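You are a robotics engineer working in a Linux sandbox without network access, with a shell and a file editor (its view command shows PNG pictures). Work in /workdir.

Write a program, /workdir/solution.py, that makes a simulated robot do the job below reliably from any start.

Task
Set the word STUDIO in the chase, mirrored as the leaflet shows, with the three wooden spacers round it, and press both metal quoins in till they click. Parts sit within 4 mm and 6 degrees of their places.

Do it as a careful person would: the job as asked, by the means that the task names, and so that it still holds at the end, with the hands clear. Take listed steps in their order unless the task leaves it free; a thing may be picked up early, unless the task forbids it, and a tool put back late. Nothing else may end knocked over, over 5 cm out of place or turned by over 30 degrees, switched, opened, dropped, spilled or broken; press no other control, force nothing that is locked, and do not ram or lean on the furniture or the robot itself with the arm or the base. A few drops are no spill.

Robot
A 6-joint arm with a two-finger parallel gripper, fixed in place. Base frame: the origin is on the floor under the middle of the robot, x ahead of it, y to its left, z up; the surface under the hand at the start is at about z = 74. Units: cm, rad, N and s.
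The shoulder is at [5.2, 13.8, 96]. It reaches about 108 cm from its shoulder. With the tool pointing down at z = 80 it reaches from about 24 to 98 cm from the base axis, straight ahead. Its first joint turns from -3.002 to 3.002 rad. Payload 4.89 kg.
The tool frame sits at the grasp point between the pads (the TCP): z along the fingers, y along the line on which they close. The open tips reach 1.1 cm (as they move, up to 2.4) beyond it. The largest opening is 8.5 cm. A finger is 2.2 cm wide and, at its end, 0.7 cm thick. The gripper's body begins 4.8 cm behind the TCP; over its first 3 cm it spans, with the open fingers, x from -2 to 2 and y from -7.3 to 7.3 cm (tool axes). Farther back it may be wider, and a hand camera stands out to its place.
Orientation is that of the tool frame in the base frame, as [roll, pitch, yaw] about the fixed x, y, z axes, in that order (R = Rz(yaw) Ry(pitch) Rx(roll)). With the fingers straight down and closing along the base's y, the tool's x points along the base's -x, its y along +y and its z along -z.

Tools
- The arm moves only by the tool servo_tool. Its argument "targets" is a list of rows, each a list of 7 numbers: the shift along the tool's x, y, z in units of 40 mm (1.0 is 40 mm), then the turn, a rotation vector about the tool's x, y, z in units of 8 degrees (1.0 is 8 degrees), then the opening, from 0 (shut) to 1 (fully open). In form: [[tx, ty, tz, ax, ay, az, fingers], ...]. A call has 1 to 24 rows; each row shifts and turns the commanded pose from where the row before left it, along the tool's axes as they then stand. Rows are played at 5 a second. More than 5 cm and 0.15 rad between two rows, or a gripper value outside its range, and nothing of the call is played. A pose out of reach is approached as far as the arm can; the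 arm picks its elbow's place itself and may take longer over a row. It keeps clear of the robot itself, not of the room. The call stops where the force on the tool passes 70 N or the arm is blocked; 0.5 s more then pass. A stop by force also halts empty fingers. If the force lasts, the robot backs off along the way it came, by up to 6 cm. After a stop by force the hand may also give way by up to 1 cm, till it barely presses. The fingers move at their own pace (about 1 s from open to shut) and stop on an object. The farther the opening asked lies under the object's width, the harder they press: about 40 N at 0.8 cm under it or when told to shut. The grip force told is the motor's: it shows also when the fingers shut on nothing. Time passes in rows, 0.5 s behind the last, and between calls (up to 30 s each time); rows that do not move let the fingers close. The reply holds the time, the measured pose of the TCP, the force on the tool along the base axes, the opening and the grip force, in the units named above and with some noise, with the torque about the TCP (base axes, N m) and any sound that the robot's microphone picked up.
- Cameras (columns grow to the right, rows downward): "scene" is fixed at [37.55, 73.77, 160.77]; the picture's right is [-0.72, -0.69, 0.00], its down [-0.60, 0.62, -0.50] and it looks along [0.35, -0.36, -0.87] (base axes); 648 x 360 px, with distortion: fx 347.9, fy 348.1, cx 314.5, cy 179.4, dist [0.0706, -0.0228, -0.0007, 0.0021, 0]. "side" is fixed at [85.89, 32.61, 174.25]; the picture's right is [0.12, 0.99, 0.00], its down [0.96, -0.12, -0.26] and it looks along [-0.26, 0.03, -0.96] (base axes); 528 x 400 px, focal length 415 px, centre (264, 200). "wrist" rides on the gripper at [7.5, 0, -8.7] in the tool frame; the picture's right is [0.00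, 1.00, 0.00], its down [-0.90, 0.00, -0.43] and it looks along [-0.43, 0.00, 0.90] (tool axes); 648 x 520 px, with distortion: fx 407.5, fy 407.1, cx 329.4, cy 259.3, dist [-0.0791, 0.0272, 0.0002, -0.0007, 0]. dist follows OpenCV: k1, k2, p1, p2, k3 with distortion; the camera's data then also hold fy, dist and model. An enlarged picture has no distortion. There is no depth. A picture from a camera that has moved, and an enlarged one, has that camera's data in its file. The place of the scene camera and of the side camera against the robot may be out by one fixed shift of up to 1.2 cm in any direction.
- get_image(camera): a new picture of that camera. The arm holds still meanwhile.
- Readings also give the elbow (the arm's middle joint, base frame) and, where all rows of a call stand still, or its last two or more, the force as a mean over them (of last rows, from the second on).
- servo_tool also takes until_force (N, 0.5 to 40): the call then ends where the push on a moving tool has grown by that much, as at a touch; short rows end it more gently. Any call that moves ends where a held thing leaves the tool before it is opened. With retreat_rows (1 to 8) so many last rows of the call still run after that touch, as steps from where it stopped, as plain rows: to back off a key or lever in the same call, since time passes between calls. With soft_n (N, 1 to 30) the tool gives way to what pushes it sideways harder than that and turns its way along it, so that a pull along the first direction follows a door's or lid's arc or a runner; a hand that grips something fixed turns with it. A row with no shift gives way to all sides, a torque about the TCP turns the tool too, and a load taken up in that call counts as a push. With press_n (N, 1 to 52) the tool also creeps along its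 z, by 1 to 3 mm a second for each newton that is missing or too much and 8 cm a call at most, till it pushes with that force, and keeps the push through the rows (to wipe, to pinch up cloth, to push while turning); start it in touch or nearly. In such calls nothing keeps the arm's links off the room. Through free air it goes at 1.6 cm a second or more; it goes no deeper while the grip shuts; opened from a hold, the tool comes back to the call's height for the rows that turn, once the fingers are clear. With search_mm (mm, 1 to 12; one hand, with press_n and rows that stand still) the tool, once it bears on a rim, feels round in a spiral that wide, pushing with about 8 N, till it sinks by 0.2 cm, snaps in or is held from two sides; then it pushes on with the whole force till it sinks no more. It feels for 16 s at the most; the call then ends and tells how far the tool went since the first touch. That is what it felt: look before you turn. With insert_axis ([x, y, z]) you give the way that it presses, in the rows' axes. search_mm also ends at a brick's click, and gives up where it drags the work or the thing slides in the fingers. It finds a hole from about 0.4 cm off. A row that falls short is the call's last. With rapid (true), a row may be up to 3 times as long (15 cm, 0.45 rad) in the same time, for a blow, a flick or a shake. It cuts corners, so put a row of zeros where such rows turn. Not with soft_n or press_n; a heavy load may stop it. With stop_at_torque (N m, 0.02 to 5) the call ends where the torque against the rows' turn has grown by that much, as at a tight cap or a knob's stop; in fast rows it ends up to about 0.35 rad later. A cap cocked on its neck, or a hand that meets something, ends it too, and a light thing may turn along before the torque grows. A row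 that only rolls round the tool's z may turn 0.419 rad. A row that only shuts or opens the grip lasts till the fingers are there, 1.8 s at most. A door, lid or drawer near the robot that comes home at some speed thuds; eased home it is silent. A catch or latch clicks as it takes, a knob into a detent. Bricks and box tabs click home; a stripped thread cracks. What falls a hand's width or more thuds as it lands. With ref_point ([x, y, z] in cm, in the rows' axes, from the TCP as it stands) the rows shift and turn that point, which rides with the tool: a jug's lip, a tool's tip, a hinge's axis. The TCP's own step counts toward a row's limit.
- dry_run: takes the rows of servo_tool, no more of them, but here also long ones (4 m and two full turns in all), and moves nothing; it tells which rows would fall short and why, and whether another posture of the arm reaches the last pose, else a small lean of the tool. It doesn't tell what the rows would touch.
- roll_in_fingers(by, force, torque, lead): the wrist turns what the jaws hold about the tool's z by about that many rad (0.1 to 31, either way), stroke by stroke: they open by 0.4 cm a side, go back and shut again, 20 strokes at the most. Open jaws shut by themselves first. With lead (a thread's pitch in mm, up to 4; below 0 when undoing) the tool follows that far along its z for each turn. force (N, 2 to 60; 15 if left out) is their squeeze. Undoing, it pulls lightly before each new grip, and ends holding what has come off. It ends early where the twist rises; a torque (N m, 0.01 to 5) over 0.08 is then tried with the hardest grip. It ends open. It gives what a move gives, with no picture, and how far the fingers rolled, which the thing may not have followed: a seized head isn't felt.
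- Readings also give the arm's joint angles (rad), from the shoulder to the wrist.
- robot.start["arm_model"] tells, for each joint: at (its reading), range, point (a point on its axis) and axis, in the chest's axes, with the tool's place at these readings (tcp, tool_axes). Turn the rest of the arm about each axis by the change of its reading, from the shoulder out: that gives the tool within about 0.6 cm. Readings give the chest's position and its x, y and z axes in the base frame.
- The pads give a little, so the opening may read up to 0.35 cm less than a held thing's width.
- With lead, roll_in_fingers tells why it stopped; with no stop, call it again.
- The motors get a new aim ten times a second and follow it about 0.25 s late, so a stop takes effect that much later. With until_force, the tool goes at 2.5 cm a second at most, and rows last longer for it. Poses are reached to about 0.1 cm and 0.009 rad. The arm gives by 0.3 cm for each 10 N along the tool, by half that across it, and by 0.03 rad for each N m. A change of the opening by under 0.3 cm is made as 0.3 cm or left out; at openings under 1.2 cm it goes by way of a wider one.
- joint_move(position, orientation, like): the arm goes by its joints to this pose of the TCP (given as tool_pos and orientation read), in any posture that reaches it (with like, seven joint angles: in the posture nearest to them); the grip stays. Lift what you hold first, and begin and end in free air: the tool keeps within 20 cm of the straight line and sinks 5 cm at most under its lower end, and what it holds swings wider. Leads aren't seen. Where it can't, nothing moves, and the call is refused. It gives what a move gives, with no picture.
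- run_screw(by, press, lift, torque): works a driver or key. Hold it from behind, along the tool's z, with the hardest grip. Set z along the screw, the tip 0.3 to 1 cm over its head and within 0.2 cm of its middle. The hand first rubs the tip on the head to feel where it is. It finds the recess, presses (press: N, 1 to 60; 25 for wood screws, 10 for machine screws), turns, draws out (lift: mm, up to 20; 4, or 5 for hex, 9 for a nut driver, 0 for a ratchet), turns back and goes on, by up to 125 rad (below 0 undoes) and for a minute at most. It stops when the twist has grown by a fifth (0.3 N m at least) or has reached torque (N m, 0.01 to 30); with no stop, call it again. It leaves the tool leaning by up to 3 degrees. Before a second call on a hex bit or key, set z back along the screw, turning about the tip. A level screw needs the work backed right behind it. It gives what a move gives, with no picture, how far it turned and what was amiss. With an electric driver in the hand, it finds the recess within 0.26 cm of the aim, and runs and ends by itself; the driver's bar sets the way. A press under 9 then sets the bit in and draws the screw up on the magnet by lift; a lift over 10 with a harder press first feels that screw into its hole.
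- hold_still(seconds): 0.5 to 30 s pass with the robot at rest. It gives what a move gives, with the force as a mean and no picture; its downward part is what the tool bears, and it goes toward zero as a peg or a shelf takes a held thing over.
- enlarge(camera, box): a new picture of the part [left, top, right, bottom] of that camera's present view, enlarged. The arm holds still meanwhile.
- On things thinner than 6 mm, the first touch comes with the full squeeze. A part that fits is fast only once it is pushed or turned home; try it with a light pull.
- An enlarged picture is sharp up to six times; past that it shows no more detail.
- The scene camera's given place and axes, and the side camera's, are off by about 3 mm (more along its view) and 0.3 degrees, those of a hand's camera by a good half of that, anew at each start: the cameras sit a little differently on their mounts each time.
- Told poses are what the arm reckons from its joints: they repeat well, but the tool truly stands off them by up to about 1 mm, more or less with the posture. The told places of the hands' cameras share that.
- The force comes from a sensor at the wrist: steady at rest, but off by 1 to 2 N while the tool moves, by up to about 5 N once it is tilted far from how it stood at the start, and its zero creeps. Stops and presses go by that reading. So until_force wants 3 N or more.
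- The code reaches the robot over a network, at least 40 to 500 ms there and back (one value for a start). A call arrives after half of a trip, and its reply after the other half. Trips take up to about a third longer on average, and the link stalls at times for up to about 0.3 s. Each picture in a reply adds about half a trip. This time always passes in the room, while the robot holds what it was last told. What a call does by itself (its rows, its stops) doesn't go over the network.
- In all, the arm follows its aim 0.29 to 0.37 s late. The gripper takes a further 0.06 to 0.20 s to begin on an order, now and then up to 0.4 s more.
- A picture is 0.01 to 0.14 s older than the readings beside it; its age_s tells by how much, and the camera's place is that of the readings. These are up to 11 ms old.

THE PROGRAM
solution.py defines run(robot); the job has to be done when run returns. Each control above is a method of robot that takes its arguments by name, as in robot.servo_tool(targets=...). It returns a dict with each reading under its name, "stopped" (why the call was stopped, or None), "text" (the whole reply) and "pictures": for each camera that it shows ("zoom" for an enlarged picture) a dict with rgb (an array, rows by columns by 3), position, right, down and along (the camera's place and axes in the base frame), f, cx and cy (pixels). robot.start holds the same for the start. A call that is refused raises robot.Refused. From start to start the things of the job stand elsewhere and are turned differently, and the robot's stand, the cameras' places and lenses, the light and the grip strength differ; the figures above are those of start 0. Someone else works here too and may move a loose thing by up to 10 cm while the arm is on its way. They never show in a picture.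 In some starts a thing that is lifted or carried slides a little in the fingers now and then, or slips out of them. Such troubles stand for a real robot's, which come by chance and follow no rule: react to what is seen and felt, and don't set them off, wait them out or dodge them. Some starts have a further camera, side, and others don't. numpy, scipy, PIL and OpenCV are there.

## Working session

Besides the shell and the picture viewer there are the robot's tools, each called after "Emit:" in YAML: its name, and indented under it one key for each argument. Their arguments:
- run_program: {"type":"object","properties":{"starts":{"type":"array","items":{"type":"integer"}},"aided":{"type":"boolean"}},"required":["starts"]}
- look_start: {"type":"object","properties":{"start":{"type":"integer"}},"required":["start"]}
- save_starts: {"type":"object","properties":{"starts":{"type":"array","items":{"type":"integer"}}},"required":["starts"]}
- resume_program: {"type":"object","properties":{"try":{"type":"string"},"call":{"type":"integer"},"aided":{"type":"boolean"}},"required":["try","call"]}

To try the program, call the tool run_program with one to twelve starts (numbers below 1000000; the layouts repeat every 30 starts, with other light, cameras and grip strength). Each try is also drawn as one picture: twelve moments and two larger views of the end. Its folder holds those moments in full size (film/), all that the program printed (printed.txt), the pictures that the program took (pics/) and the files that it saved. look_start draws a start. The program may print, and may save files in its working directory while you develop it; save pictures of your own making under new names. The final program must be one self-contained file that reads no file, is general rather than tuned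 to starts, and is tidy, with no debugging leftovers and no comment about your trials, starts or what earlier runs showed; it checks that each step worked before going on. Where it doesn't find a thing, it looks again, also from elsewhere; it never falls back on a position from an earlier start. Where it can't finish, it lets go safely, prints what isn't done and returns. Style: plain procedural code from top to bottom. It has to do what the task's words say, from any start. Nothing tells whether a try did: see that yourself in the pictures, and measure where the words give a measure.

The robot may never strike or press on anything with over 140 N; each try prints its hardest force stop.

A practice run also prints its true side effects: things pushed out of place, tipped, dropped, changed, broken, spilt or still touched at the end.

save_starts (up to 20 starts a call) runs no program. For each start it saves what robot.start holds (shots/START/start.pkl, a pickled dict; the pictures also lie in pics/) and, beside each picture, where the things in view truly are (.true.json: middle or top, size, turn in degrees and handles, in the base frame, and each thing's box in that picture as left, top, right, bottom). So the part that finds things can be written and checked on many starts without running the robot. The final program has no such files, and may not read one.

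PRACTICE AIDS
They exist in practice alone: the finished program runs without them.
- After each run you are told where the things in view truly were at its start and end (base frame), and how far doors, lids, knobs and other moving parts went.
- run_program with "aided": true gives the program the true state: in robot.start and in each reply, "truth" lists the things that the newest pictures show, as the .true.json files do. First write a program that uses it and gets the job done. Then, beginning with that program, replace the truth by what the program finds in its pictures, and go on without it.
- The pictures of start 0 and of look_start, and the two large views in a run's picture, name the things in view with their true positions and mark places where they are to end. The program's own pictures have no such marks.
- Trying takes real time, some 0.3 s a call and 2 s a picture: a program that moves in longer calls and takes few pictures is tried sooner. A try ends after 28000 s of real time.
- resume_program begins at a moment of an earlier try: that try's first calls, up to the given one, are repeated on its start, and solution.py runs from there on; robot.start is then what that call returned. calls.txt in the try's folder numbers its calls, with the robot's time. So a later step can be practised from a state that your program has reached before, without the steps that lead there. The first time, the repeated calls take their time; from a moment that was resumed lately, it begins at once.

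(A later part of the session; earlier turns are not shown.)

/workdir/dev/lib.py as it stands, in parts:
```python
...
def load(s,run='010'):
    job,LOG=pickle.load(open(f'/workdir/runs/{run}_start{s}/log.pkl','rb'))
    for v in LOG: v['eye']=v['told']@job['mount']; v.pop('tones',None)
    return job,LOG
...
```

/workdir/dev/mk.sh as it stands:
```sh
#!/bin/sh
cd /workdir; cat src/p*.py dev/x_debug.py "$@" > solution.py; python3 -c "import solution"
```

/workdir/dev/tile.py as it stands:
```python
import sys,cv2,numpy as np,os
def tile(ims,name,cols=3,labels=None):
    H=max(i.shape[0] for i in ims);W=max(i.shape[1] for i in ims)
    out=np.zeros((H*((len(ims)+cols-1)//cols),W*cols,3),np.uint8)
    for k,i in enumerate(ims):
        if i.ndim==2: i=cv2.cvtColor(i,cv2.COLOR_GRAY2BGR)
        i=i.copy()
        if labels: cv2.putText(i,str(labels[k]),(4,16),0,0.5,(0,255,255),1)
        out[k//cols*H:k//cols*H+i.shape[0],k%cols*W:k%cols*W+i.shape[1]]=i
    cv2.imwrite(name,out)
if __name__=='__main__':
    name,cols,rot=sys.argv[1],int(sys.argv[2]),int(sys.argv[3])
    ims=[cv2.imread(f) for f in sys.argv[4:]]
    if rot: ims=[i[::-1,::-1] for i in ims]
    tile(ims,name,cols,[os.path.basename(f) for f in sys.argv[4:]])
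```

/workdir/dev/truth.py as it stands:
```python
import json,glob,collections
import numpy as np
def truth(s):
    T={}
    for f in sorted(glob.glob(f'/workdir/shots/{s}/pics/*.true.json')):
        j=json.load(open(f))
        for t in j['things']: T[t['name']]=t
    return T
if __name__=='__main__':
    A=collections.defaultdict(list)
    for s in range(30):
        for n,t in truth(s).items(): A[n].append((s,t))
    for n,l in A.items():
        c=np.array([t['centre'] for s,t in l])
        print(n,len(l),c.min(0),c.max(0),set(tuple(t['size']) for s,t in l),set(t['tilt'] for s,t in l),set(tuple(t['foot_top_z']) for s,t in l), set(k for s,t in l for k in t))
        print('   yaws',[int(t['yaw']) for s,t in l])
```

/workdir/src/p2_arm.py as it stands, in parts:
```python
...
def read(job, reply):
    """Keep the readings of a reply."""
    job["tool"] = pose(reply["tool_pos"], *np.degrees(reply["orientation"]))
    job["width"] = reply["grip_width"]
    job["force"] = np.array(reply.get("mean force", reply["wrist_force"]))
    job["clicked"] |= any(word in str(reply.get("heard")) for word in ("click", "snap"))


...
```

```bash
cd /workdir; cat src/p6_plan.py src/p7_work.py
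```

```text
# ---------------------------------------------------------------- keeping clear

def table_box(job, height=0.0):
    return box(pose(job["table"] * UP), (-200, 200, -200, 200, -10, height))


def leaflet_boxes(job):
    if "leaflet" not in job:
        return []
    return [box(job["leaflet"] @ SHEET, SHEET_SPAN + (-5, 0)), box(job["leaflet"], (-21, 21, 10, 19.5, 0, 18))]


def fixtures(job, but=None):
    """The leaflet, the chase and the parts that are set, as boxes."""
    spans = [PLATE] + [wall + (0, WALL_HEIGHT) for wall in WALLS] if "chase" in job else []
    return (leaflet_boxes(job) + [box(job["chase"], span) for span in spans]
            + [part_box(name, job["parts"][name]) for name in job["done"] if name != but])


def obstacles(job, but=None):
    """All that is on the table, as boxes."""
    loose = [part_box(name, T) for name, T in job["parts"].items() if name != but and name not in job["done"]]
    return fixtures(job, but) + loose


def held_boxes(job, tool):
    return [part_box(job["held"], tool @ inv(job["grip"]))] if job["held"] else []


def room(job, poses, width, but=None, travelling=False):
    """The least gap between the hand at these poses and all things but one; -inf where it can't reach.

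    When travelling, what it holds counts too, and a part may lie anywhere on the table.
    """
    if not all(in_reach(job, T, 0 if travelling else 1) for T in poses):
        return -np.inf
    hand = [piece for T in poses
            for piece in finger_boxes(T, width) + body_boxes(job, T) + travelling * held_boxes(job, T)]
    return gaps(hand, obstacles(job, but) + [table_box(job, 2.2 * travelling)]).min()


def route(job, start, goal, widths):
    """The lowest clear way from above one pose to above another: straight, or bent towards the front of the chase."""
    bends = [(0, 0.5)] + list(itertools.product((0.5, 1), (0.5, 0, 1)) if "chase" in job else ())
    options = itertools.product((0, 1, 2, 3, 4, 6, 9, 13, 18, 24, 30), bends)
    for rise, (bend, turned) in sorted(options, key=lambda option: option[0] + 7 * option[1][0]):
        level = min(start[2, 3], goal[2, 3]) + rise
        first, last = (raised(job, T, level) for T in (start, goal))
        if any(room(job, [first, last], width, travelling=True) < 0.7 for width in widths):
            continue
        poses = [first] + way(job, first, last, 3.0)
        if bend:
            middle = (first[:3, 3] + last[:3, 3]) / 2
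            middle[:2] += bend * (apply(job["chase"], (0, -8, 0)) - middle)[:2]
            corner = poses[round(turned * (len(poses) - 1))]
            corner = shifted(corner, middle - corner[:3, 3])
            poses = [first] + way(job, first, corner, 3.0) + way(job, corner, last, 3.0)
        if all(room(job, poses, width, travelling=True) > 0.7 for width in widths):
            return poses
    raise Trouble("there is no clear way")


def raised(job, T, level):
    """A pose lifted to a level, and drawn in by a little where the arm would fall short."""
    inward = unit((job["shoulder"] - T[:3, 3]) * (1, 1, 0))
    lifted = [shifted(T, max(0, level - T[2, 3]) * (UP + share * inward)) for share in (0, 0.25, 0.5)]
    return next((T for T in lifted if in_reach(job, T, 0.3)), lifted[0])


def travel(job, goal, opening=None):
    """Go up, across and down to a pose, setting the fingers on the way across."""
    poses = route(job, job["aim"], goal, {job["width"], job["width"] if opening is None else opening})
    stopped = poses[0][2, 3] > job["aim"][2, 3] and move(job, poses[0])
    job["opening"] = job["opening"] if opening is None else opening
    stopped = stopped or play(job, poses[1:] + poses[-1:] * max(1, 6 - len(poses)))
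    stopped = stopped or (poses[-1][2, 3] > goal[2, 3] and move(job, goal))
    if stopped or apart(job["tool"], goal)[0] > 0.8:
        raise Trouble(stopped or "the arm fell short")


# ---------------------------------------------------------------- choosing grips
# A grip is the tool's pose in the frame of the part.

def span_of(name, grip):
    """The size of a part between the pads."""
    return SIZE[name][np.argmax(abs(grip[:3, 1]))]


def seat_of(name):
    x, y, turn = SEAT[name]
    return pose((x, y, SIZE[name][2] / 2), z=turn)


def uprightness(name, T):
    """1 for a part that is the right way up, 0 for one on its side, -1 for one upside down."""
    return round(max((T @ twin)[2, 2] for twin in twins(name)))


def seating_grips(name):
    """Shallow grips with which a part can go into its place, the fingers clear of the walls and its neighbours."""
    if name in QUOINS:
        x, y, tips, headings = 0, -0.45, 1.15, (-90,) if name == "long quoin" else (-90, 90)
    elif name in BARS:
        x, y, tips, headings = 2.0, 0, 1.3 if name == "narrow bar" else 1.2, (0,)
    else:
        x, y, tips, headings = 0.6 * (name == "I"), 0, 1.2, (0, 180)
    grips = [facing_down((x, y, tips - SIZE[name][2] / 2), heading) for heading in headings]
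    return [shifted(grip, tip_reach(span_of(name, grip)) * UP) for grip in grips]


def backed(T, by):
    return T @ pose((0, 0, -by))


def opening_for(job, name, T, grip):
    """An opening with which the hand can come to a grip on a part at T, or None."""
    tool, width = T @ grip, span_of(name, grip)
    if tool[2, 2] < -0.5 and room(job, [tool], width, name) > 0.15:
        for spare in (1.8, 0.9):
            if room(job, [tool, backed(tool, 2), backed(tool, 4)], width + spare, name) > 0.2:
                return width + spare
    return None


def plan_seating(job, name, T):
    """The pose, grip and opening with which a part can go straight into the chase, or None."""
    seat = job["chase"] @ seat_of(name)
    options = [(abs(wrist_roll(job, T @ twin @ grip) - wrist_roll(job, seat @ grip)), T @ twin, grip)
               for grip in seating_grips(name) if room(job, [backed(seat @ grip, 3)], 6, name) > 0.7
               for twin in twins(name)]
    for _, twin, grip in sorted(options, key=lambda option: option[0]):
        opening = opening_for(job, name, twin, grip)
        if opening:
            return twin, grip, opening
    return None


def shifting_grips(job, name, T, rolling):
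    """Grips to move a part with, or to roll it more upright, best first, as grip, opening and the way it will lie."""
    options = []
    for heading, roll in itertools.product((0, 90, 180, 270), (90, -90) if rolling else (0,)):
        frame = inv(rest_of(T)) @ pose(z=heading)
        rest = pose(y=roll) @ inv(frame)
        _, width, height = abs(frame[:3, :3].T) @ SIZE[name]
        if width > 6.5 or (roll and uprightness(name, rest) <= uprightness(name, T)):
            continue
        leans = {0: (0, 15, -15, 30, -30, 45, -40, 55), 90: (50, 55), -90: (-40, -35)}[roll]
        cants, shorts = ((0,), (0.25, 0.55)) if roll else ((0, 8, -8, 16, -16, 24, -24), (-0.3, 0.2, 0.5))
        offsets = (0, 3, -3, 6, -6) if name in BARS else (0,)
        for lean, cant, offset, short in itertools.product(leans, cants, offsets, shorts):
            grip = frame @ facing_down((offset, 0, max(0, height / 2 - 1.8)), 0, lean) @ pose(x=cant)
            cost = abs(lean) + 4 * abs(cant) + 10 * abs(offset) + 30 * short
            options.append((cost, backed(grip, tip_reach(width) + short), rest))
    for _, grip, rest in sorted(options, key=lambda option: option[0]):
        opening = opening_for(job, name, T, grip)
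        if opening:
            yield grip, opening, rest


def free_place(job, name, grip, rest, near):
    """A pose on the table, near the given one, where a part can be put down and taken up again in a better way."""
    middle = np.r_[job["chase"][:2, 3], job["table"] + half_extent(name, rest, 2)]
    spots = [spot for spot in level_grid(middle, 48, 3.0).reshape(-1, 3)
             if cv2.pointPolygonTest(job["area"], spot[:2].tolist(), True) > 2
             and 38 < norm((spot - job["shoulder"])[:2]) < 84]
    roll = wrist_roll(job, near @ grip)
    for spot in sorted(spots, key=lambda spot: norm(spot - near[:3, 3])):
        poses = [pose(spot, z=turn) @ rest for turn in range(0, 360, 15)]
        clearances = gaps([part_box(name, T) for T in poses], obstacles(job, name)).min(1)
        poses = [T for T, gap in zip(poses, clearances) if gap > 2.2]
        for T in sorted(poses, key=lambda T: abs(wrist_roll(job, T @ grip) - roll)):
            if not opening_for(job, name, T, grip):
                continue
            if plan_seating(job, name, T) if uprightness(name, T) == 1 else any(shifting_grips(job, name, T, True)):
                return T
    return None


def plan_shift(job, name, T):
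    """The grip, opening and place with which a part gets more upright or, failing that, easier to take."""
    for rolling in (True, False):
        for grip, opening, rest in itertools.islice(shifting_grips(job, name, T, rolling), 10):
            place = free_place(job, name, grip, rest, T)
            if place is not None:
                return grip, opening, place
    return None


# ---------------------------------------------------------------- handling a part

def held_pose(job):
    return job["tool"] @ inv(job["grip"])


def holding(job):
    return job["width"] > span_of(job["held"], job["grip"]) - 0.45


def check_hold(job):
    if job["held"] and not holding(job):
        raise Trouble("it slipped out of the fingers")


def pick(job, name, T, grip, opening):
    """Take up a part, after a last look that it is still there."""
    tool, width = T @ grip, span_of(name, grip)
    travel(job, backed(tool, 3.2), opening)
    view = snap(job)
    seen, support, _ = fit_edges([view], EDGES[name], T, (0.2, 0.2, 0.05, 0, 0, 0.02), (7, 5, 3), fixtures(job))
    if support * colour_match(job, [view], name, seen) ** 0.25 < 0.35 or apart(seen, T)[0] > 0.45:
        raise Trouble("it is no longer where it was")
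    met = move(job, tool, 0.4, until_force=5)
    if not met:
        set_fingers(job, width - 0.9)
    if met or abs(job["width"] - width) > 0.35:
        set_fingers(job, opening)
        move(job, backed(job["aim"], 3))
        raise Trouble("the fingers did not get hold of it")
    job["held"], job["grip"] = name, inv(T) @ job["tool"]
    job["grip"][:3, :3] = grip[:3, :3]
    job["grip"][np.argmax(abs(grip[:3, 1])), 3] = grip[np.argmax(abs(grip[:3, 1])), 3]
    del job["parts"][name]
    move(job, shifted(job["aim"], 1.5 * UP), 0.7)
    check_hold(job)


def let_go(job, spare):
    """Open the fingers by a little and draw the hand back."""
    name, job["held"] = job["held"], None
    job["parts"][name] = held_pose(job)
    set_fingers(job, max(job["width"], span_of(name, job["grip"])) + spare)
    move(job, backed(job["aim"], 3), 1.0)


def measure_grip(job, view):
    """See whether the part has slid or turned in the fingers. Returns whether it was made out."""
    best, support = None, 0.35
    wide = (18, 14, 10, 7, 5, 4, 3)
    for freedom, radii, doubt in (((0.2, 0.03, 0, 0, 0, 0.003), wide[4:], 0), ((0.4, 0.03, 0.4, 0, 0, 0.003), wide, 0.1),
                                  ((0.4, 0.05, 0.4, 0.05, 0.1, 0.01), wide, 0.25)):
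        T, fit, _ = fit_edges([view], EDGES[job["held"]], held_pose(job), freedom, radii, axes=job["tool"])
        if fit - doubt > support:
            best, support = T, fit - doubt
    if best is not None:
        job["grip"] = inv(best) @ job["tool"]
    return best is not None


def put_down(job, T):
    """Set the held part on the table, after a look that the place is free."""
    over = shifted(T, 2.8 * UP)
    travel(job, over @ job["grip"])
    check_hold(job)
    view = snap(job)
    measure_grip(job, view)
    note_parts(job, spot_parts(job, [view]))
    if gaps([part_box(job["held"], T)], obstacles(job)).min() < 1:
        raise Trouble("the free place has been taken")
    settle(job, over @ job["grip"])
    met = feel(job, -3.6 * UP, step=0.25)
    check_hold(job)
    if not met or held_pose(job)[2, 3] > T[2, 3] + 1:
        raise Trouble("it did not come down on the table")
    let_go(job, 1.0)


# ---------------------------------------------------------------- work in the chase

def in_chase(job):
    """The pose of the held part in the chase's frame."""
    return inv(job["chase"]) @ held_pose(job)


def misfit(job, name, T):
    """How far the worst corner of a part is from where it belongs."""
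    home = corners(part_box(name, job["chase"] @ seat_of(name)))
    return min(norm(corners(part_box(name, T @ twin)) - home, axis=1).max() for twin in twins(name))


def grope(job, by, force=4.0, step=0.12):
    """Shift the tool along the chase's axes. Returns whether it met something."""
    met = feel(job, job["chase"][:3, :3] @ by, force, step)
    check_hold(job)
    return met


def bring_over(job, T, height):
    """Bring the held part over a pose in the chase's frame, see how it is held, and lower it to a height above it."""
    over = job["chase"] @ shifted(T, 3.1 * UP)
    travel(job, over @ job["grip"])
    for _ in range(2):
        check_hold(job)
        if not measure_grip(job, snap(job)):
            raise Trouble("it has shifted in the fingers")
        settle(job, over @ job["grip"])
        if not grope(job, (height - 3.1) * UP, step=0.3):
            return
        move(job, over @ job["grip"], 1.0)
    raise Trouble("it met something on its way down")


def fingertips_to(job, place, heading):
    """Bring the tips of the shut fingers down to a place in the chase. Returns the height that they got to."""
    over = job["chase"] @ facing_down((place[0], place[1], 4.2 + tip_reach(0)), heading)
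    travel(job, over, 0)
    settle(job, over)
    grope(job, (place[2] - 4.2) * UP, step=0.3)
    return (inv(job["chase"]) @ job["tool"])[2, 3] - tip_reach(0)


def shove(job, name, axis, sign, aside=0.0, beyond=0.5):
    """Push a part along one of the chase's axes with the fingertips, till it stops or is at its place."""
    T, seat, ahead = inv(job["chase"]) @ job["parts"][name], seat_of(name), sign * np.eye(3)[axis]
    start = np.r_[T[:2, 3], 1.2] - (half_extent(name, T, axis) + 1.6) * ahead + aside * np.eye(3)[1 - axis]
    if fingertips_to(job, start, -90 * axis) > T[2, 3] + 0.7:
        raise Trouble("the fingers can't get behind it")
    grope(job, ((seat[:3, 3] - start) @ ahead - half_extent(name, seat, axis) - 1.1 + beyond) * ahead, 5.0, 0.2)
    move(job, shifted(job["aim"], -0.4 * job["chase"][:3, :3] @ ahead))
    move(job, shifted(job["aim"], 3 * UP))
    T[axis, 3] = seat[axis, 3]
    job["parts"][name] = job["chase"] @ T


def seat_type(job, name):
    """Lower the block or a letter in front of its place and against its left neighbour, then push it back."""
    entry = shifted(seat_of(name), (0.55, -1.45, 0))
    bring_over(job, entry, 0.5 if name == "block" else 1.45)
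    if not grope(job, (-1.2, 0, 0)) or abs(in_chase(job)[0, 3] - SEAT[name][0]) > 0.45:
        raise Trouble("it does not meet its neighbour where it should")
    move(job, shifted(job["aim"], 0.06 * job["chase"][:3, 0]))
    if not grope(job, -2 * UP, step=0.2) or in_chase(job)[2, 3] - entry[2, 3] > 0.6:
        raise Trouble("it does not reach the bed")
    let_go(job, 0.5)
    shove(job, name, 1, 1)


def seat_bar(job, name):
    """Dip a bar's left end into the chase, slide it up to the wall, and lower the rest."""
    bring_over(job, shifted(seat_of(name), (0.7, -0.5, 0)), 1.35)
    if name == "narrow bar":
        if not grope(job, (0, 1.1, 0)):
            raise Trouble("it does not meet the letters")
        move(job, shifted(job["aim"], -0.04 * job["chase"][:3, 1]))
    move(job, job["aim"] @ pose(y=4.5), until_force=5)
    if not grope(job, (-1.7, 0, 0)):
        raise Trouble("its end does not go in")
    T = seat_of(name)
    T[:2, 3] = in_chase(job)[:2, 3] + (0.07, 0)
    move(job, job["chase"] @ T @ job["grip"], 0.12, until_force=4)
    let_go(job, 0.7)
    job["parts"][name] = job["chase"] @ T
    if name == "wide bar":
        shove(job, name, 1, 1)


def seat_quoin(job, name):
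    """Stand a quoin in its pocket."""
    bring_over(job, seat_of(name), 1.4)
    grope(job, -1.7 * UP)
    if in_chase(job)[2, 3] - seat_of(name)[2, 3] > 0.8:
        raise Trouble("it does not go into its pocket")
    let_go(job, 0.8)


def press_quoin(job, name):
    """Press on a quoin, harder and harder till it clicks."""
    x, y, turn = SEAT[name]
    fingertips_to(job, (x, y, 1.9), -turn)
    for force in (30, 52):
        play(job, [job["aim"]] * 20, press_n=force)
        if job["clicked"]:
            break
    move(job, shifted(job["aim"], 3 * UP), 1.0)


def coax(job, name):
    """Push home a wooden part that lies just beside its place, or partly on the rim."""
    T = inv(job["chase"]) @ job["parts"][name]
    x, y = T[:2, 3] - SEAT[name][:2]
    if name in BARS:
        if abs(x) > 0.06:
            shove(job, name, 0, -np.sign(x), beyond=0.03)
        lagging = -np.sign(T[0, 0] * T[1, 0])
        for aside in (6 * lagging, -6 * lagging):
            shove(job, name, 1, 1, aside)
        for end in (-8.5, 8.5):
            fingertips_to(job, (end, SEAT[name][1], 1.6), 0)
    else:
        if x > 0.15:
            shove(job, name, 0, -1)
        shove(job, name, 1, 1)


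def recover(job):
    """After a mishap, get the hand clear, and put down on the table what it still holds."""
    for _ in range(3):
        name, job["aim"] = job["held"], job["tool"]
        if name and not holding(job):
            job["parts"][name] = shifted(held_pose(job), (job["table"] + 1.5 - held_pose(job)[2, 3]) * UP)
            job["held"] = None
        move(job, raised(job, job["aim"], job["table"] + 8), 1.0)
        if not job["held"]:
            return
        place = free_place(job, name, job["grip"], rest_of(held_pose(job)), held_pose(job))
        if place is None:
            break
        try:
            put_down(job, place)
        except Trouble as trouble:
            print(f"{name}: {trouble}")
    if job["held"]:
        feel(job, (job["table"] - job["aim"][2, 3]) * UP, step=0.3)
        let_go(job, 1.0)


# ---------------------------------------------------------------- the job

def advance(job, name):
    """Look where a part is and take the next step with it. Returns whether it is set."""
    T = locate(job, name)
    off = misfit(job, name, T)
    if off < 0.4 and (name not in QUOINS or job["clicked"]):
        return True
    if name in QUOINS and off < 0.9:
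        press_quoin(job, name)
    elif name not in QUOINS and off < 2.8:
        coax(job, name)
    elif plan := plan_seating(job, name, T):
        pick(job, name, *plan)
        job["clicked"] = False
        (seat_bar if name in BARS else seat_quoin if name in QUOINS else seat_type)(job, name)
    elif plan := plan_shift(job, name, T):
        pick(job, name, T, *plan[:2])
        put_down(job, plan[2])
    else:
        raise Trouble("there is no way to take it")
    return False


def set_part(job, name):
    job["clicked"] = False
    for _ in range(14):
        try:
            if advance(job, name):
                job["done"].append(name)
                return
        except Trouble as trouble:
            print(f"{name}: {trouble}")
            recover(job)
    raise Trouble(f"the {name} could not be set")


def run(robot):
    start = robot.start
    job = {"robot": robot, "clicked": False, "opening": OPEN, "table": TABLE, "mount": np.eye(4), "parts": {}, "done": [],
           "held": None, "shoulder": np.add(start["chest position"], start["arm_model"]["point"][0])}
    read(job, start)
    job["aim"] = job["tool"]
    job["camera"] = inv(job["tool"]) @ as_view(start["pictures"]["wrist"])["eye"]
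    find_chase(job)
    views = survey(job, 44, 1.0)
    measure_chase(job)
    note_parts(job, spot_parts(job, [dict(view, eye=view["eye"] @ job["mount"]) for view in views]))
    job["area"] = cv2.convexHull(np.vstack([corners(a_box)[:, :2] for a_box in obstacles(job)]).astype(np.float32))
    for name in SEAT:
        set_part(job, name)
```

```bash
cd /workdir; cat dev/x_debug.py dev/plansim.py dev/lib.py dev/show.py
```

```text
# ======== debugging wrapper (development only)
import pickle, time, traceback, warnings; warnings.filterwarnings('ignore','Gimbal')
_LOG=[]; _C=[0]; _TR={}; _J=[None]; _N=[0]; _T=[0]; _STK=[]; _TR0={}
_NAME={'wide furniture bar':'wide bar','narrow furniture bar':'narrow bar','short furniture block':'block','long spring quoin':'long quoin','short spring quoin':'short quoin','leaflet':'leaflet',**{f'letter {c.lower()} block':c for c in 'OIDUTSLN'}}
def _p(T):
    return '['+' '.join(f'{v:.2f}' for v in T[:3,3])+' | '+' '.join(f'{v:.1f}' for v in Rotation.from_matrix(T[:3,:3]).as_euler('xyz',True))+']'
def _f(v):
    if isinstance(v,np.ndarray): return _p(v) if v.shape==(4,4) else str(v.round(2))
    if isinstance(v,float): return f'{v:.2f}'
    if isinstance(v,(tuple,list)): return '('+', '.join(map(_f,v))+')' if len(v)<7 else f'<{len(v)}>'
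    if isinstance(v,dict): return 'view' if 'rgb' in v else '{'+', '.join(f'{k}:{_f(x)}' for k,x in v.items())+'}'
    return str(v)
_OUT=open('trace.txt','w')
def _say(*a): print(f'{_N[0]}'+' '*len(_STK),*a,file=_OUT,flush=True)
class _Robot:
    def __init__(s,r): s.r=r; s.start=r.start; s.Refused=r.Refused
    def __getattr__(s,n):
        def call(**k):
            _N[0]+=1
            if _N[0]>1100: raise RuntimeError('too long')
            r=getattr(s.r,n)(**k); _T[0]=r.get('t',_T[0])
            if r.get('truth') and n=='get_image': _TR.update({_NAME[t['name']]:t for t in r['truth']})
            s.last=r
            return r
        return call
def _wrap(name,show=True):
    f=globals()[name]
    def g(job,*a,**k):
        _J[0]=job
        if show: _say(name,*map(_f,a))
        _STK.append(name)
        try: r=f(job,*a,**k)
        except Trouble as e:
            if not hasattr(e,'told'): e.told=1; _say('!!! TROUBLE',e)
            raise
        finally: _STK.pop()
        if r is not None and _f(r) not in('view','{}'): _say(name,'->',_f(r))
        return r
    globals()[name]=g
for _n in 'find_chase survey measure_chase set_part locate search pick put_down shift_part seat_type seat_bar seat_quoin press_quoin push_back let_go recover coax shove rummage'.split():
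    if _n in globals(): _wrap(_n)
for _n in 'spot_leaflet misfit'.split():
    if _n in globals(): _wrap(_n,False)
_play=play
def play(job,poses,**o):
    r=_play(job,poses,**o); rep=job['robot'].last
    extra=[k for k in rep if 'sound' in k or 'heard' in k]
    _C[0]+='snap' in str(rep.get('heard'))
    if o or r or extra:
        c=inv(job['chase']) if 'chase' in job else np.eye(4)
        _say('.',','.join(f'{k[:5]}={v}' for k,v in o.items()),'part' if job['held'] else 'tool',_p(c@job['tool']@inv(job['grip']) if job['held'] else c@job['tool']),'F',(c[:3,:3]@job['force']).round(1),'w',job['width'],('TOUCH' if 'as much as was' in (r or '') else (r or '')[:110]),*[k+':'+str(rep[k]).upper() for k in extra])
    return r
_mg=measure_grip
def measure_grip(job,view):
    g=job['grip']
    try: return _mg(job,view)
    finally:
        t=_TR.get(job['held']); B=job['tool']@inv(g)
        _say('grip change',job['held'],_p(g@inv(job['grip'])),'sup',_f(_S[-3:]),*(('TRUE',_f(apply(inv(B),t['centre'])),'tilt',t['tilt']) if t else ()))
_fe=fit_edges; _S=[0]
def fit_edges(*a,**k):
    r=_fe(*a,**k); _S.append(r[1]); return r
_id=identify
def identify(job,view,seed,*a,**k):
    r=_id(job,view,seed,*a,**k); b=sorted(r,key=lambda f:-f[0])[:3]
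    if b and b[0][0]>0.3: _say('seed',seed[0][:2].round(1),' '.join(f'{f[1]} {f[0]:.2f}' for f in b))
    return r
_np=note_parts
def note_parts(job,fits):
    r=_np(job,fits)
    if r: _say('noted',*[f"{n}:{max(f[0] for f in fits if f[1]==n):.2f}" for n in r])
    return r
_cm=colour_match
def colour_match(job,views,name,T):
    r=_cm(job,views,name,T)
    if _STK and _STK[-1]=='pick': _say('last look',_f(_S[-1]),_f(r))
    return r
_snap=snap
def snap(job):
    v=_snap(job)
    state={k:(dict(x) if isinstance(x,dict) else list(x) if isinstance(x,list) else x) for k,x in job.items() if k!='robot'}
    _LOG.append(dict({k:v[k] for k in('told','eye','blind','focal','centre','dist')},png=cv2.imencode('.png',v['rgb'])[1],tag='/'.join(_STK),call=_N[0],truth=dict(_TR),job=state))
    _say('snap',len(_LOG)-1)
    return v
_run=run
def run(robot):
    t0=time.process_time()
    try: _run(_Robot(robot))
    except Exception: _say(traceback.format_exc()); print('CRASH',traceback.format_exc()[-200:])
    finally:
        pickle.dump(_LOG,open('log.pkl','wb'))
        print('END done',len(_J[0]['done']),'clicks',_C[0],'calls',_N[0],'t',_T[0],'cpu',round(time.process_time()-t0))
# kinematic stand-in for the robot: tests planning on all layouts with randomly moved parts
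from lib import *
import lib,json,collections
from truth import truth
G=vars(lib)
CH=json.load(open('/workdir/dev/chase_rough.json'))
ST=collections.Counter()
def play(job,poses,**o):
    for T in poses:
        if not in_reach(job,T,-0.3): ST['unreach']+=1; print('   UNREACHABLE pose',T[:3,3].round(1))
        if job['held']: job['top']=max(job['top'],corners(held_boxes(job,T)[0])[:,2].min()-74); job['rows']+=1
    job['aim']=job['tool']=poses[-1]
    if not job['held']: job['width']=job['opening']
G['play']=play
def layout(s):
    tr=truth(s); c=CH[str(s)] if isinstance(CH,dict) else CH[s]
    job=dict(clicked=False,opening=OPEN,width=OPEN,table=74.,mount=np.eye(4),parts={},done=[],held=None,shoulder=J0['shoulder'],camera=J0['camera'])
    job['chase']=pose((c[0],c[1],74.8),z=-90); t=tr['leaflet']; job['leaflet']=pose((*t['centre'][:2],74),z=t['yaw'])@pose((0,-9.65,0))
    job['parts']={NAME[n]:true_pose(job,NAME[n],t) for n,t in tr.items() if n!='leaflet'}
    job['aim']=job['tool']=facing_down((55,20,95),180)
    job["area"] = cv2.convexHull(np.vstack([corners(b)[:, :2] for b in obstacles(job)]).astype(np.float32))
    return job
J0=log('013_start0')[12]['job']
G['snap']=lambda job: dict(eye=job['tool']@job['camera'])
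def take(job,name,T,grip,op):
    travel(job,backed(T@grip,3.2),op); move(job,T@grip); job['held'],job['grip']=name,grip; job['width']=span_of(name,grip); del job['parts'][name]; move(job,shifted(job['aim'],1.5*UP))
def sim(s,seed):
    rng=np.random.default_rng(seed*100+s); job=layout(s); out=[]
    for name in SEAT:
        if name not in job['parts']: job['parts'][name]=job['chase']@seat_of(name); job['done'].append(name); continue
        if seed:
            for _ in range(50):
                a=rng.uniform(0,6.28); T=shifted(job['parts'][name],rng.uniform(4,9)*np.array([np.cos(a),np.sin(a),0]))
                if gaps([part_box(name,T)],obstacles(job,name)).min()>.8 and T[0,3]>job['chase'][0,3]-20: job['parts'][name]=T; break
        job['top']=job['rows']=0; t0=time.time()
        try:
            for k in range(6):
                T=job['parts'][name]
                nv=len(look_twice(job,T[:3,3],31 if name in BARS else 21))
                if nv<2: out.append(f'{name}:{nv}views')
                if plan:=plan_seating(job,name,T):
                    take(job,name,*plan); travel(job,job['chase']@shifted(seat_of(name),3.1*UP)@job['grip']); move(job,job['chase']@seat_of(name)@job['grip']); let_go(job,.5)
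                    for h in (-90,0): travel(job,job['chase']@facing_down((SEAT[name][0],-5.9,6.6),h),0)
                    break
                plan=plan_shift(job,name,T)
                if not plan: raise Trouble('no way to take')
                cant=abs(np.degrees(np.arcsin((T@plan[0])[2,1])))
                ST[f'cant{cant:.0f}']+=1
                if cant>1: out.append(f'{name}:cant{cant:.0f}')
                take(job,name,T,*plan[:2]); travel(job,shifted(plan[2],2.8*UP)@job['grip']); move(job,plan[2]@job['grip']); let_go(job,1)
            else: raise Trouble('loop')
            if job['top']>6.5: out.append(f"{name}:high{job['top']:.0f}")
        except Trouble as e:
            ST['fail']+=1; out.append(f"FAIL {name} {e} held={job['held']} r={norm(T[:2,3]-job['shoulder'][:2]):.0f} leaf={apply(inv(job['leaflet']),T[:3,3])[:2].round(0)}")
            job['held']=None; job['aim']=job['tool']=facing_down((55,20,95),180)
        if time.time()-t0>8: out.append(f'{name}:{time.time()-t0:.0f}s')
        job['parts'][name]=job['chase']@seat_of(name); job['done'].append(name)
    if out: print(s,seed,*out,flush=True)
if __name__=='__main__':
    for seed in map(int,sys.argv[1:]):
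        for s in range(30): sim(s,seed)
    print(dict(ST))
import glob,pickle,sys,time
sys.path.insert(0,'/workdir/dev')
for f in sorted(glob.glob('/workdir/src/p*.py')): exec(compile(open(f).read(),f,'exec'))
from tile import tile
NAME={'wide furniture bar':'wide bar','narrow furniture bar':'narrow bar','short furniture block':'block','long spring quoin':'long quoin','short spring quoin':'short quoin','leaflet':'leaflet'}
for c in 'OIDUTSLN': NAME[f'letter {c.lower()} block']=c
STARTS=[1,2,4,5,7,10,13,16,19,23,25,27]
def load(s,run='010'):
    job,LOG=pickle.load(open(f'/workdir/runs/{run}_start{s}/log.pkl','rb'))
    for v in LOG: v['eye']=v['told']@job['mount']; v.pop('tones',None)
    return job,LOG
def true_pose(job,n,t):
    """rough pose from truth (quoins: on a side, sign unknown)"""
    c=np.array(t['centre']); 
    if n in QUOINS:
        return pose((*c[:2],job['table']+0.85),z=t['yaw']+(90 if n=='short quoin' else 0))@pose(x=90)
    return pose((*c[:2],job['table']+SIZE[n][2]/2),z=t['yaw'])
def prep(job,LOG):
    for v in LOG: develop(v)
    bed=apply(job['chase'],level_grid(np.zeros(3),4,0.5))
    job['white']=np.median(sample(LOG[0]['tint'],project(LOG[0],bed)),(0,1))
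def yaw(T): return np.degrees(np.arctan2(T[1,0],T[0,0]))
def log(run):
    L=pickle.load(open(glob.glob(f'/workdir/runs/{run}/log.pkl')[0],'rb'))
    return L
def opened(v):
    v['rgb']=cv2.imdecode(v['png'],1); return develop(v)
def draw(v,items,scale=1):
    im=cv2.resize(v['rgb'][:,:,::-1],None,fx=scale,fy=scale,interpolation=cv2.INTER_CUBIC)
    for E,T,col in items:
        for p in visible_edges(v,E,T,[],v['eye'])[1]: cv2.circle(im,tuple(((p+.5)*scale-.5).round().astype(int).tolist()),1 if scale>1 else 0,col,-1)
    return im
from lib import *
# show.py run idx... : pictures with the believed parts drawn in
ims=[]; lab=[]
for a in sys.argv[1:]:
    if '_' in a: L=log(a); r=a; continue
    i=int(a); v=opened(L[i]); j=v['job']
    it=[(EDGES[n],T,(0,255,0)) for n,T in j['parts'].items() if n not in j['done']]
    if j['held']: it.append((EDGES[j['held']],j['tool']@inv(j['grip']),(0,0,255)))
    ims.append(draw(v,it)); lab.append(f"{r} {i} call {v['call']} {v['tag']}")
tile(ims,'/workdir/v/a.png',min(3 if len(ims)>4 or len(ims)==3 else 2,len(ims)),lab)
```

```bash
cd /workdir; cat dev/truth.py; python3 - <<'E'
import sys; sys.path.insert(0,'dev')
from truth import truth
import json
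CH=json.load(open('/workdir/dev/chase_rough.json'))
for s in range(30):
    t=truth(s); c=CH[str(s)] if isinstance(CH,dict) else CH[s]
    print(s,[round(x,1) for x in c[:3]],len(t), (t['leaflet']['centre'],t['leaflet']['yaw']) if 'leaflet' in t else None)
E
```

```text
import json,glob,collections
import numpy as np
def truth(s):
    T={}
    for f in sorted(glob.glob(f'/workdir/shots/{s}/pics/*.true.json')):
        j=json.load(open(f))
        for t in j['things']: T[t['name']]=t
    return T
if __name__=='__main__':
    A=collections.defaultdict(list)
    for s in range(30):
        for n,t in truth(s).items(): A[n].append((s,t))
    for n,l in A.items():
        c=np.array([t['centre'] for s,t in l])
        print(n,len(l),c.min(0),c.max(0),set(tuple(t['size']) for s,t in l),set(t['tilt'] for s,t in l),set(tuple(t['foot_top_z']) for s,t in l), set(k for s,t in l for k in t))
        print('   yaws',[int(t['yaw']) for s,t in l])
0 [69.2, 35.6] 12 None
1 [63.2, 19.1] 12 None
2 [68.9, 35.0] 11 None
3 [74.3, 25.7] 12 None
4 [68.0, 30.5] 11 None
5 [68.3, 30.5] 11 None
6 [53.3, 31.4] 12 None
7 [72.8, 32.0] 11 None
8 [57.5, 19.7] 13 ([90.9, 11.2, 87.3], -87.0)
9 [67.1, 25.4] 12 None
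10 [58.1, 35.6] 12 None
11 [62.9, 29.9] 12 None
12 [67.4, 31.1] 12 None
13 [63.5, 35.9] 12 None
14 [62.3, 31.4] 12 None
15 [62.6, 35.6] 12 None
16 [62.3, 20.3] 11 None
17 [57.5, 35.0] 12 None
18 [63.2, 35.6] 12 None
19 [67.4, 19.1] 11 None
20 [62.0, 19.7] 12 None
21 [73.1, 24.2] 11 None
22 [64.1, 24.8] 12 None
23 [57.5, 38.9] 11 None
24 [73.1, 34.4] 11 None
25 [52.4, 24.8] 13 ([87.5, 22.0, 87.3], -95.0)
26 [68.0, 29.0] 12 None
27 [66.8, 29.6] 11 None
28 [57.8, 21.2] 12 None
29 [67.4, 29.6] 12 None
```

```bash
cd /workdir; python3 - <<'E'
import re
p='dev/plansim.py'; s=open(p).read()
s=s.replace("t=tr['leaflet'];","t=tr.get('leaflet',dict(centre=(c[0]+32,c[1]-3),yaw=-90));")
open(p,'w').write(s)
E
cd dev; (time python3 plansim.py 0) > /tmp/ps0.txt 2>&1 & (cd /workdir/dev; time python3 plansim.py 1) > /tmp/ps1.txt 2>&1; wait; cat /tmp/ps0.txt /tmp/ps1.txt | cut -c1-250
```

```text
6 0 short quoin:high10
19 0 FAIL D no way to take held=None r=95 leaf=[17. 12.]
29 0 wide bar:high8
{'cant0': 96, 'fail': 1}

real	1m1.053s
user	0m59.302s
sys	0m1.192s
2 1 FAIL S no way to take held=None r=108 leaf=[-36.  -2.]
4 1 wide bar:cant8
6 1 short quoin:high10
16 1 long quoin:cant8
17 1 block:cant8
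19 1 D:high20
24 1 wide bar:cant8
28 1 short quoin:high15
{'cant0': 99, 'fail': 1, 'cant8': 4}

real	1m3.848s
user	1m2.060s
sys	0m1.448s
```

```bash
cd /workdir; sh dev/mk.sh; python3 - <<'E'
import sys; sys.path.insert(0,'dev')
from truth import truth
for n,t in truth(19).items(): print(n,t['centre'],t['yaw'])
E
```

```text
wide furniture bar [83.7, 22.0, 74.9] 79.0
narrow furniture bar [54.6, 26.5, 74.9] -98.0
short furniture block [76.3, 47.9, 74.9] 59.0
letter o block [72.6, -1.9, 75.2] 133.0
letter i block [62.1, -22.7, 75.2] -116.0
letter d block [101.4, -0.6, 75.2] -125.0
letter u block [51.5, 51.6, 75.2] -36.0
letter t block [63.3, 43.5, 75.2] 159.0
letter s block [69.2, 59.8, 75.2] 168.0
short spring quoin [62.9, -8.0, 74.8] -92.0
long spring quoin [56.0, -3.2, 74.8] -20.0
```

Emit:
run_program:
  starts: [1,3,4,19]
  aided: true

```text
start 1: the program ran to its end; ended at 823 s after 466 calls; force stops 0; side effects: none; picture: runs/014_start1/film.png
truly, at the start (base frame, cm): wide furniture bar middle [78.5, 22.5, 74.9], turned 99.0 degrees; narrow furniture bar middle [48.0, 7.8, 74.9], turned 68.0 degrees; short furniture block middle [60.6, 38.2, 74.9], turned 95.0 degrees; letter o block middle [55.0, -19.0, 75.2], turned -37.0 degrees; letter i block middle [68.3, -1.7, 75.2], turned -172.0 degrees; letter d block middle [83.5, 1.8, 75.2], turned -158.0 degrees; letter u block middle [47.2, 48.2, 75.2], turned -101.0 degrees; letter t block middle [71.0, 49.0, 75.2], turned 98.0 degrees; letter s block middle [54.6, 44.4, 75.2], turned -70.0 degrees; short spring quoin middle [57.5, -6.7, 74.8], turned -123.0 degrees; long spring quoin middle [74.9, -19.4, 74.8], turned 29.0 degrees; letter l block middle [53.5, -12.5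, 75.2], turned -92.0 degrees
truly, at the end (base frame, cm): wide furniture bar middle [66.5, 20.0, 75.7], turned 90.0 degrees; narrow furniture bar middle [59.3, 20.0, 75.7], turned 90.0 degrees; short furniture block middle [62.7, 29.1, 75.7], turned 90.0 degrees; letter o block middle [62.7, 26.0, 76.0], turned 90.0 degrees; letter i block middle [62.7, 23.5, 76.0], turned -90.0 degrees; letter d block middle [62.7, 21.1, 76.0], turned -90.0 degrees; letter u block middle [62.7, 17.8, 76.0], turned -90.0 degrees; letter t block middle [62.7, 14.6, 76.0], turned -90.0 degrees; letter s block middle [62.7, 11.5, 76.0], turned -90.0 degrees; short spring quoin middle [62.6, 8.8, 75.9], turned -90.0 degrees; long spring quoin middle [57.4, 20.0, 75.9], turned 90.0 degrees; letter l block middle [53.7, -12.5, 75.2], turned -92.0 degrees; leaflet middle [95.1, 28.0, 87.3], turned -93.0 degrees; letter n block middle [63.0, 50.0, 75.2], turned -88.0 degrees
long quoin: it did not come down on the table
END done 11 clicks 2 calls 466 t 823.3 cpu 49

start 3: the program ran to its end; ended at 1090 s after 525 calls; force stops 0; side effects: none; picture: runs/014_start3/film.png
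truly, at the start (base frame, cm): wide furniture bar middle [81.9, 6.4, 74.9], turned -123.0 degrees; narrow furniture bar middle [60.7, 33.1, 74.9], turned -89.0 degrees; short furniture block middle [85.2, 34.6, 74.9], turned -149.0 degrees; letter o block middle [75.5, -12.1, 75.2], turned 112.0 degrees; letter i block middle [92.1, -8.6, 75.2], turned 146.0 degrees; letter d block middle [65.7, -0.5, 75.2], turned 56.0 degrees; letter u block middle [85.3, 45.8, 75.2], turned -19.0 degrees; letter t block middle [81.0, 59.3, 75.2], turned -68.0 degrees; letter s block middle [63.1, 59.5, 75.2], turned -155.0 degrees; short spring quoin middle [56.0, -6.9, 74.8], turned 84.0 degrees; long spring quoin middle [57.4, 13.0, 74.8], turned -159.0 degrees; letter l block middle [63.5, -7.5, 75.2], turned -92.0 degrees
truly, at the end (base frame, cm): wide furniture bar middle [76.4, 25.0, 75.7], turned -90.0 degrees; narrow furniture bar middle [69.2, 25.0, 75.7], turned -90.0 degrees; short furniture block middle [72.6, 34.1, 75.7], turned -90.0 degrees; letter o block middle [72.6, 31.0, 76.0], turned 90.0 degrees; letter i block middle [72.6, 28.5, 76.0], turned 90.0 degrees; letter d block middle [72.6, 26.1, 76.0], turned -90.0 degrees; letter u block middle [72.7, 22.8, 76.0], turned -90.0 degrees; letter t block middle [72.7, 19.6, 76.0], turned -90.0 degrees; letter s block middle [72.7, 16.5, 76.0], turned -90.0 degrees; short spring quoin middle [56.0, -6.9, 74.8], turned 84.0 degrees; long spring quoin middle [67.4, 25.0, 75.9], turned 90.0 degrees; letter l block middle [63.5, -7.5, 75.2], turned -92.0 degrees
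U: stopped in row 5: the held thing left the tool; the commanded pose is now the measured one
S: stopped in row 8: the held thing left the tool; the commanded pose is now the measured one
narrow bar: it is no longer where it was
long quoin: stopped in row 15: the held thing left the tool; the commanded pose is now the measured one
short quoin: it is no longer where it was
short quoin: it is no longer where it was
short quoin: it is no longer where it was
short quoin: it is no longer where it was
short quoin: it is no longer where it was
short quoin: it is no longer where it was
short quoin: it is no longer where it was
short quoin: it is no longer where it was
short quoin: it is no longer where it was
short quoin: it is no longer where it was
short quoin: it is no longer where it was
short quoin: it is no longer where it was
short quoin: it is no longer where it was
short quoin: it is no longer where it was
CRASH g
    try: r=f(job,*a,**k)
           ~^^^^^^^^^^^^
  File "solution.py", line 1310, in set_part
    raise Trouble(f"the {name} could not be set")
<run_path>.Trouble: the short quoin could not be set

END done 10 clicks 1 calls 525 t 1089.7 cpu 62

start 4: the program ran to its end; ended at 875 s after 460 calls; force stops 0; side effects: none; picture: runs/014_start4/film.png
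truly, at the start (base frame, cm): wide furniture bar middle [85.9, 33.8, 74.9], turned -91.0 degrees; narrow furniture bar middle [51.0, 33.9, 74.9], turned -90.0 degrees; short furniture block middle [80.1, 44.9, 74.9], turned 52.0 degrees; letter o block middle [69.6, 8.5, 75.2], turned 95.0 degrees; letter i block middle [70.1, -9.2, 75.2], turned -172.0 degrees; letter d block middle [50.5, 12.7, 75.2], turned 157.0 degrees; letter u block middle [82.1, 60.4, 75.2], turned 14.0 degrees; letter t block middle [60.8, 49.5, 75.2], turned -29.0 degrees; letter s block middle [74.3, 54.6, 75.2], turned 170.0 degrees; short spring quoin middle [53.5, 2.6, 74.8], turned -113.0 degrees; long spring quoin middle [81.9, 9.1, 74.8], turned -118.0 degrees
truly, at the end (base frame, cm): wide furniture bar middle [71.5, 30.0, 75.7], turned -90.0 degrees; narrow furniture bar middle [64.2, 30.0, 75.7], turned -90.0 degrees; short furniture block middle [67.7, 39.1, 75.7], turned 90.0 degrees; letter o block middle [67.7, 36.0, 76.0], turned 90.0 degrees; letter i block middle [67.7, 33.5, 76.0], turned -90.0 degrees; letter d block middle [67.7, 31.1, 76.0], turned -90.0 degrees; letter u block middle [67.7, 27.8, 76.0], turned -90.0 degrees; letter t block middle [67.7, 24.6, 76.0], turned -90.0 degrees; letter s block middle [67.7, 21.4, 76.0], turned -90.0 degrees; short spring quoin middle [67.6, 18.8, 75.9], turned 90.0 degrees; long spring quoin middle [62.5, 30.0, 75.9], turned -90.0 degrees; letter l block middle [58.5, -2.5, 75.2], turned -92.0 degrees; leaflet middle [102.1, 37.8, 87.3], turned -89.0 degrees; letter n block middle [68.0, 60.0, 75.2], turned -88.0 degrees
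O: stopped in row 1: the held thing left the tool; the commanded pose is now the measured one
END done 11 clicks 2 calls 460 t 874.7 cpu 53

start 19: the program ran to its end; ended at 892 s after 495 calls; force stops 0; side effects: none; picture: runs/014_start19/film.png
truly, at the start (base frame, cm): wide furniture bar middle [83.7, 22.0, 74.9], turned 79.0 degrees; narrow furniture bar middle [54.6, 26.5, 74.9], turned -98.0 degrees; short furniture block middle [76.3, 47.9, 74.9], turned 59.0 degrees; letter o block middle [72.6, -1.9, 75.2], turned 133.0 degrees; letter i block middle [62.1, -22.7, 75.2], turned -116.0 degrees; letter d block middle [101.4, -0.6, 75.2], turned -125.0 degrees; letter u block middle [51.5, 51.6, 75.2], turned -36.0 degrees; letter t block middle [63.3, 43.5, 75.2], turned 159.0 degrees; letter s block middle [69.2, 59.8, 75.2], turned 168.0 degrees; short spring quoin middle [62.9, -8.0, 74.8], turned -92.0 degrees; long spring quoin middle [56.0, -3.2, 74.8], turned -20.0 degrees
truly, at the end (base frame, cm): wide furniture bar middle [71.4, 20.1, 75.7], turned 90.0 degrees; narrow furniture bar middle [64.3, 20.1, 75.7], turned -90.0 degrees; short furniture block middle [67.6, 29.1, 75.7], turned 90.0 degrees; letter o block middle [67.7, 26.0, 76.0], turned 90.0 degrees; letter i block middle [67.7, 23.5, 76.0], turned -90.0 degrees; letter d block middle [67.7, 21.1, 76.0], turned -90.0 degrees; letter u block middle [67.7, 17.8, 76.0], turned -90.0 degrees; letter t block middle [67.7, 14.6, 76.0], turned -90.0 degrees; letter s block middle [67.7, 11.5, 76.0], turned -90.0 degrees; short spring quoin middle [67.6, 8.9, 75.9], turned -90.0 degrees; long spring quoin middle [62.4, 20.0, 75.9], turned 90.0 degrees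; letter l block middle [58.5, -12.5, 75.2], turned -92.0 degrees; leaflet middle [101.1, 28.8, 87.3], turned -89.0 degrees; letter n block middle [68.0, 50.0, 75.2], turned -88.0 degrees
block: it is no longer where it was
D: stopped in row 1: the held thing left the tool; the commanded pose is now the measured one
END done 11 clicks 2 calls 495 t 891.3 cpu 60
```

```bash
cd /workdir; grep -h "last look" runs/014_*/trace.txt | awk '{printf "%s/%s ", $4,$5}'; echo; n=$(grep -n "set_part short" runs/014_start3/trace.txt | head -1 | cut -d: -f1); sed -n "$n,+22p" runs/014_start3/trace.txt | cut -c1-220; echo; n=$(grep -n "TROUBLE" runs/014_start1/trace.txt | head -1 | cut -d: -f1); sed -n "$((n-12)),+26p" runs/014_start1/trace.txt | cut -c1-220
```

```text
0.93/0.95 0.87/0.98 0.93/0.97 0.90/0.97 0.94/0.95 0.92/0.97 0.95/0.97 0.92/0.96 0.91/0.99 0.77/0.80 0.84/0.99 0.90/0.15 0.88/0.88 0.82/0.90 0.00/0.00 0.85/0.93 0.94/0.94 0.87/0.90 0.88/0.71 0.91/0.82 0.93/0.82 0.89/0.90 0.93/0.87 0.93/0.84 0.88/0.97 0.84/0.85 0.76/0.87 0.78/0.60 0.91/0.86 0.91/0.95 0.83/0.96 0.92/0.93 0.89/0.95 0.93/0.92 0.94/0.96 0.91/0.95 0.93/0.92 0.89/0.96 0.94/0.96 0.94/0.95 0.01/0.03 0.90/0.95 0.73/0.64 0.80/0.99 0.85/0.00 0.80/0.00 0.86/0.00 0.86/0.00 0.83/0.00 0.83/0.00 0.57/0.11 0.84/0.00 0.82/0.00 0.83/0.00 0.82/0.00 0.84/0.00 0.82/0.00 0.82/0.00 0.96/0.98 0.85/0.98 0.94/0.97 0.94/0.95 0.90/0.98 0.94/0.95 0.96/0.96 0.90/0.95 0.95/0.95 0.94/0.94 0.93/0.95 0.85/0.89 0.84/0.85 0.88/0.27 0.90/0.33 
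425 set_part short quoin
425  locate short quoin
427   snap 97
429   snap 98
429   seed [56.  -6.8] short quoin 0.69 short quoin 0.42 short quoin 0.28
429   seed [55.9 -6.8] short quoin 0.70 short quoin 0.44 short quoin 0.43
429   noted short quoin:0.70
429  locate -> [55.94 -6.86 74.87 | 90.0 0.0 -6.4]
429  misfit -> 28.33
429  pick short quoin [55.94 -6.86 74.87 | 90.0 0.0 -6.4] [-0.00 1.99 1.39 | -180.0 -55.0 -90.0] 6.20
432   snap 99
432   last look 0.85 0.00
432   !!! TROUBLE it is no longer where it was
432  recover
433  locate short quoin
435   snap 100
437   snap 101
437   seed [55.9 -7.1] short quoin 0.72 short quoin 0.56 short quoin 0.56
437   seed [55.9 -6.9] short quoin 0.72 short quoin 0.56 short quoin 0.55
437   noted short quoin:0.72
437  locate -> [55.92 -6.86 74.87 | 90.0 0.0 -5.8]
437  misfit -> 28.32
437  pick short quoin [55.92 -6.86 74.87 | 90.0 0.0 -5.8] [-0.00 1.99 1.39 | -180.0 -55.0 -90.0] 6.20

352   seed [ 74.7 -19.4] long quoin 0.71 long quoin 0.49 long quoin 0.41
352   noted long quoin:0.71
352  locate -> [74.80 -19.32 74.85 | 90.0 0.0 29.1]
352  misfit -> 46.92
352  pick long quoin [74.80 -19.32 74.85 | 90.0 0.0 29.1] [-0.00 1.78 1.25 | -180.0 -55.0 -90.0] 7.60
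355   snap 69
355   last look 0.77 0.80
356   . until=5 tool [40.40 12.49 1.88 | -179.8 34.9 29.2] F [-1.2  1.   0.6] w 7.6 
358  put_down [71.91 -18.97 75.05 | -0.0 0.0 45.0]
362   snap 70
362   grip change long quoin [-0.00 -0.03 -0.29 | 3.9 0.2 -0.3] sup (0.71, 0.76, 0.98) TRUE [-0.   -0.09  0.1 ] tilt 0
365   . until=4.0 part [39.02 9.08 1.85 | -0.4 -0.3 134.7] F [-2.1 -0.3 -1.9] w 5.8 stopped in row 15: the arm was blocked (forearm on something outside); the commanded pose is now the measured 
365   !!! TROUBLE it did not come down on the table
365  recover
366   put_down [71.91 -18.97 75.05 | 0.0 0.0 -30.0]
369    snap 71
369    grip change long quoin [0.00 -0.01 0.01 | -0.0 0.0 0.0] sup (0.94, 0.94, 0.94) TRUE [ 0.08 -0.01  0.43] tilt 4
371    . until=4.0 part [38.91 9.06 -0.07 | 0.0 -0.1 60.1] F [ 0.2 -0.3  1.6] w 5.8 TOUCH
371    let_go 1.00
374  locate long quoin
376   snap 72
378   snap 73
378   seed [ 72.1 -18.6] long quoin 0.69 long quoin 0.69 long quoin 0.52
378   seed [ 71.8 -18.6] long quoin 0.69 long quoin 0.69 long quoin 0.48
378   noted long quoin:0.69
378  locate -> [71.94 -18.82 75.05 | 0.0 0.0 150.0]
378  misfit -> 42.91
```

```bash
cd /workdir; ls runs/014_start1 runs/014_start1/film; sed -n 360,368p runs/014_start1/calls.txt | cut -c1-400; cd dev; python3 show.py 014_start1 69 70 014_start3 97 98 99 102
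```

```text
runs/014_start1:
calls.txt
film
film.png
log.pkl
pics
printed.txt
solution.py
trace.txt

runs/014_start1/film:
00_0s.png
01_37s.png
02_74s.png
03_111s.png
04_141s.png
05_199s.png
06_255s.png
07_355s.png
08_441s.png
09_610s.png
10_717s.png
11_823s.png
360 634.8 s servo_tool
361 635.7 s servo_tool
362 635.8 s get_image
363 636.9 s servo_tool
364 637.9 s servo_tool
365 642.1 s servo_tool
366 643.7 s servo_tool
367 647.7 s servo_tool
368 648.6 s servo_tool
```

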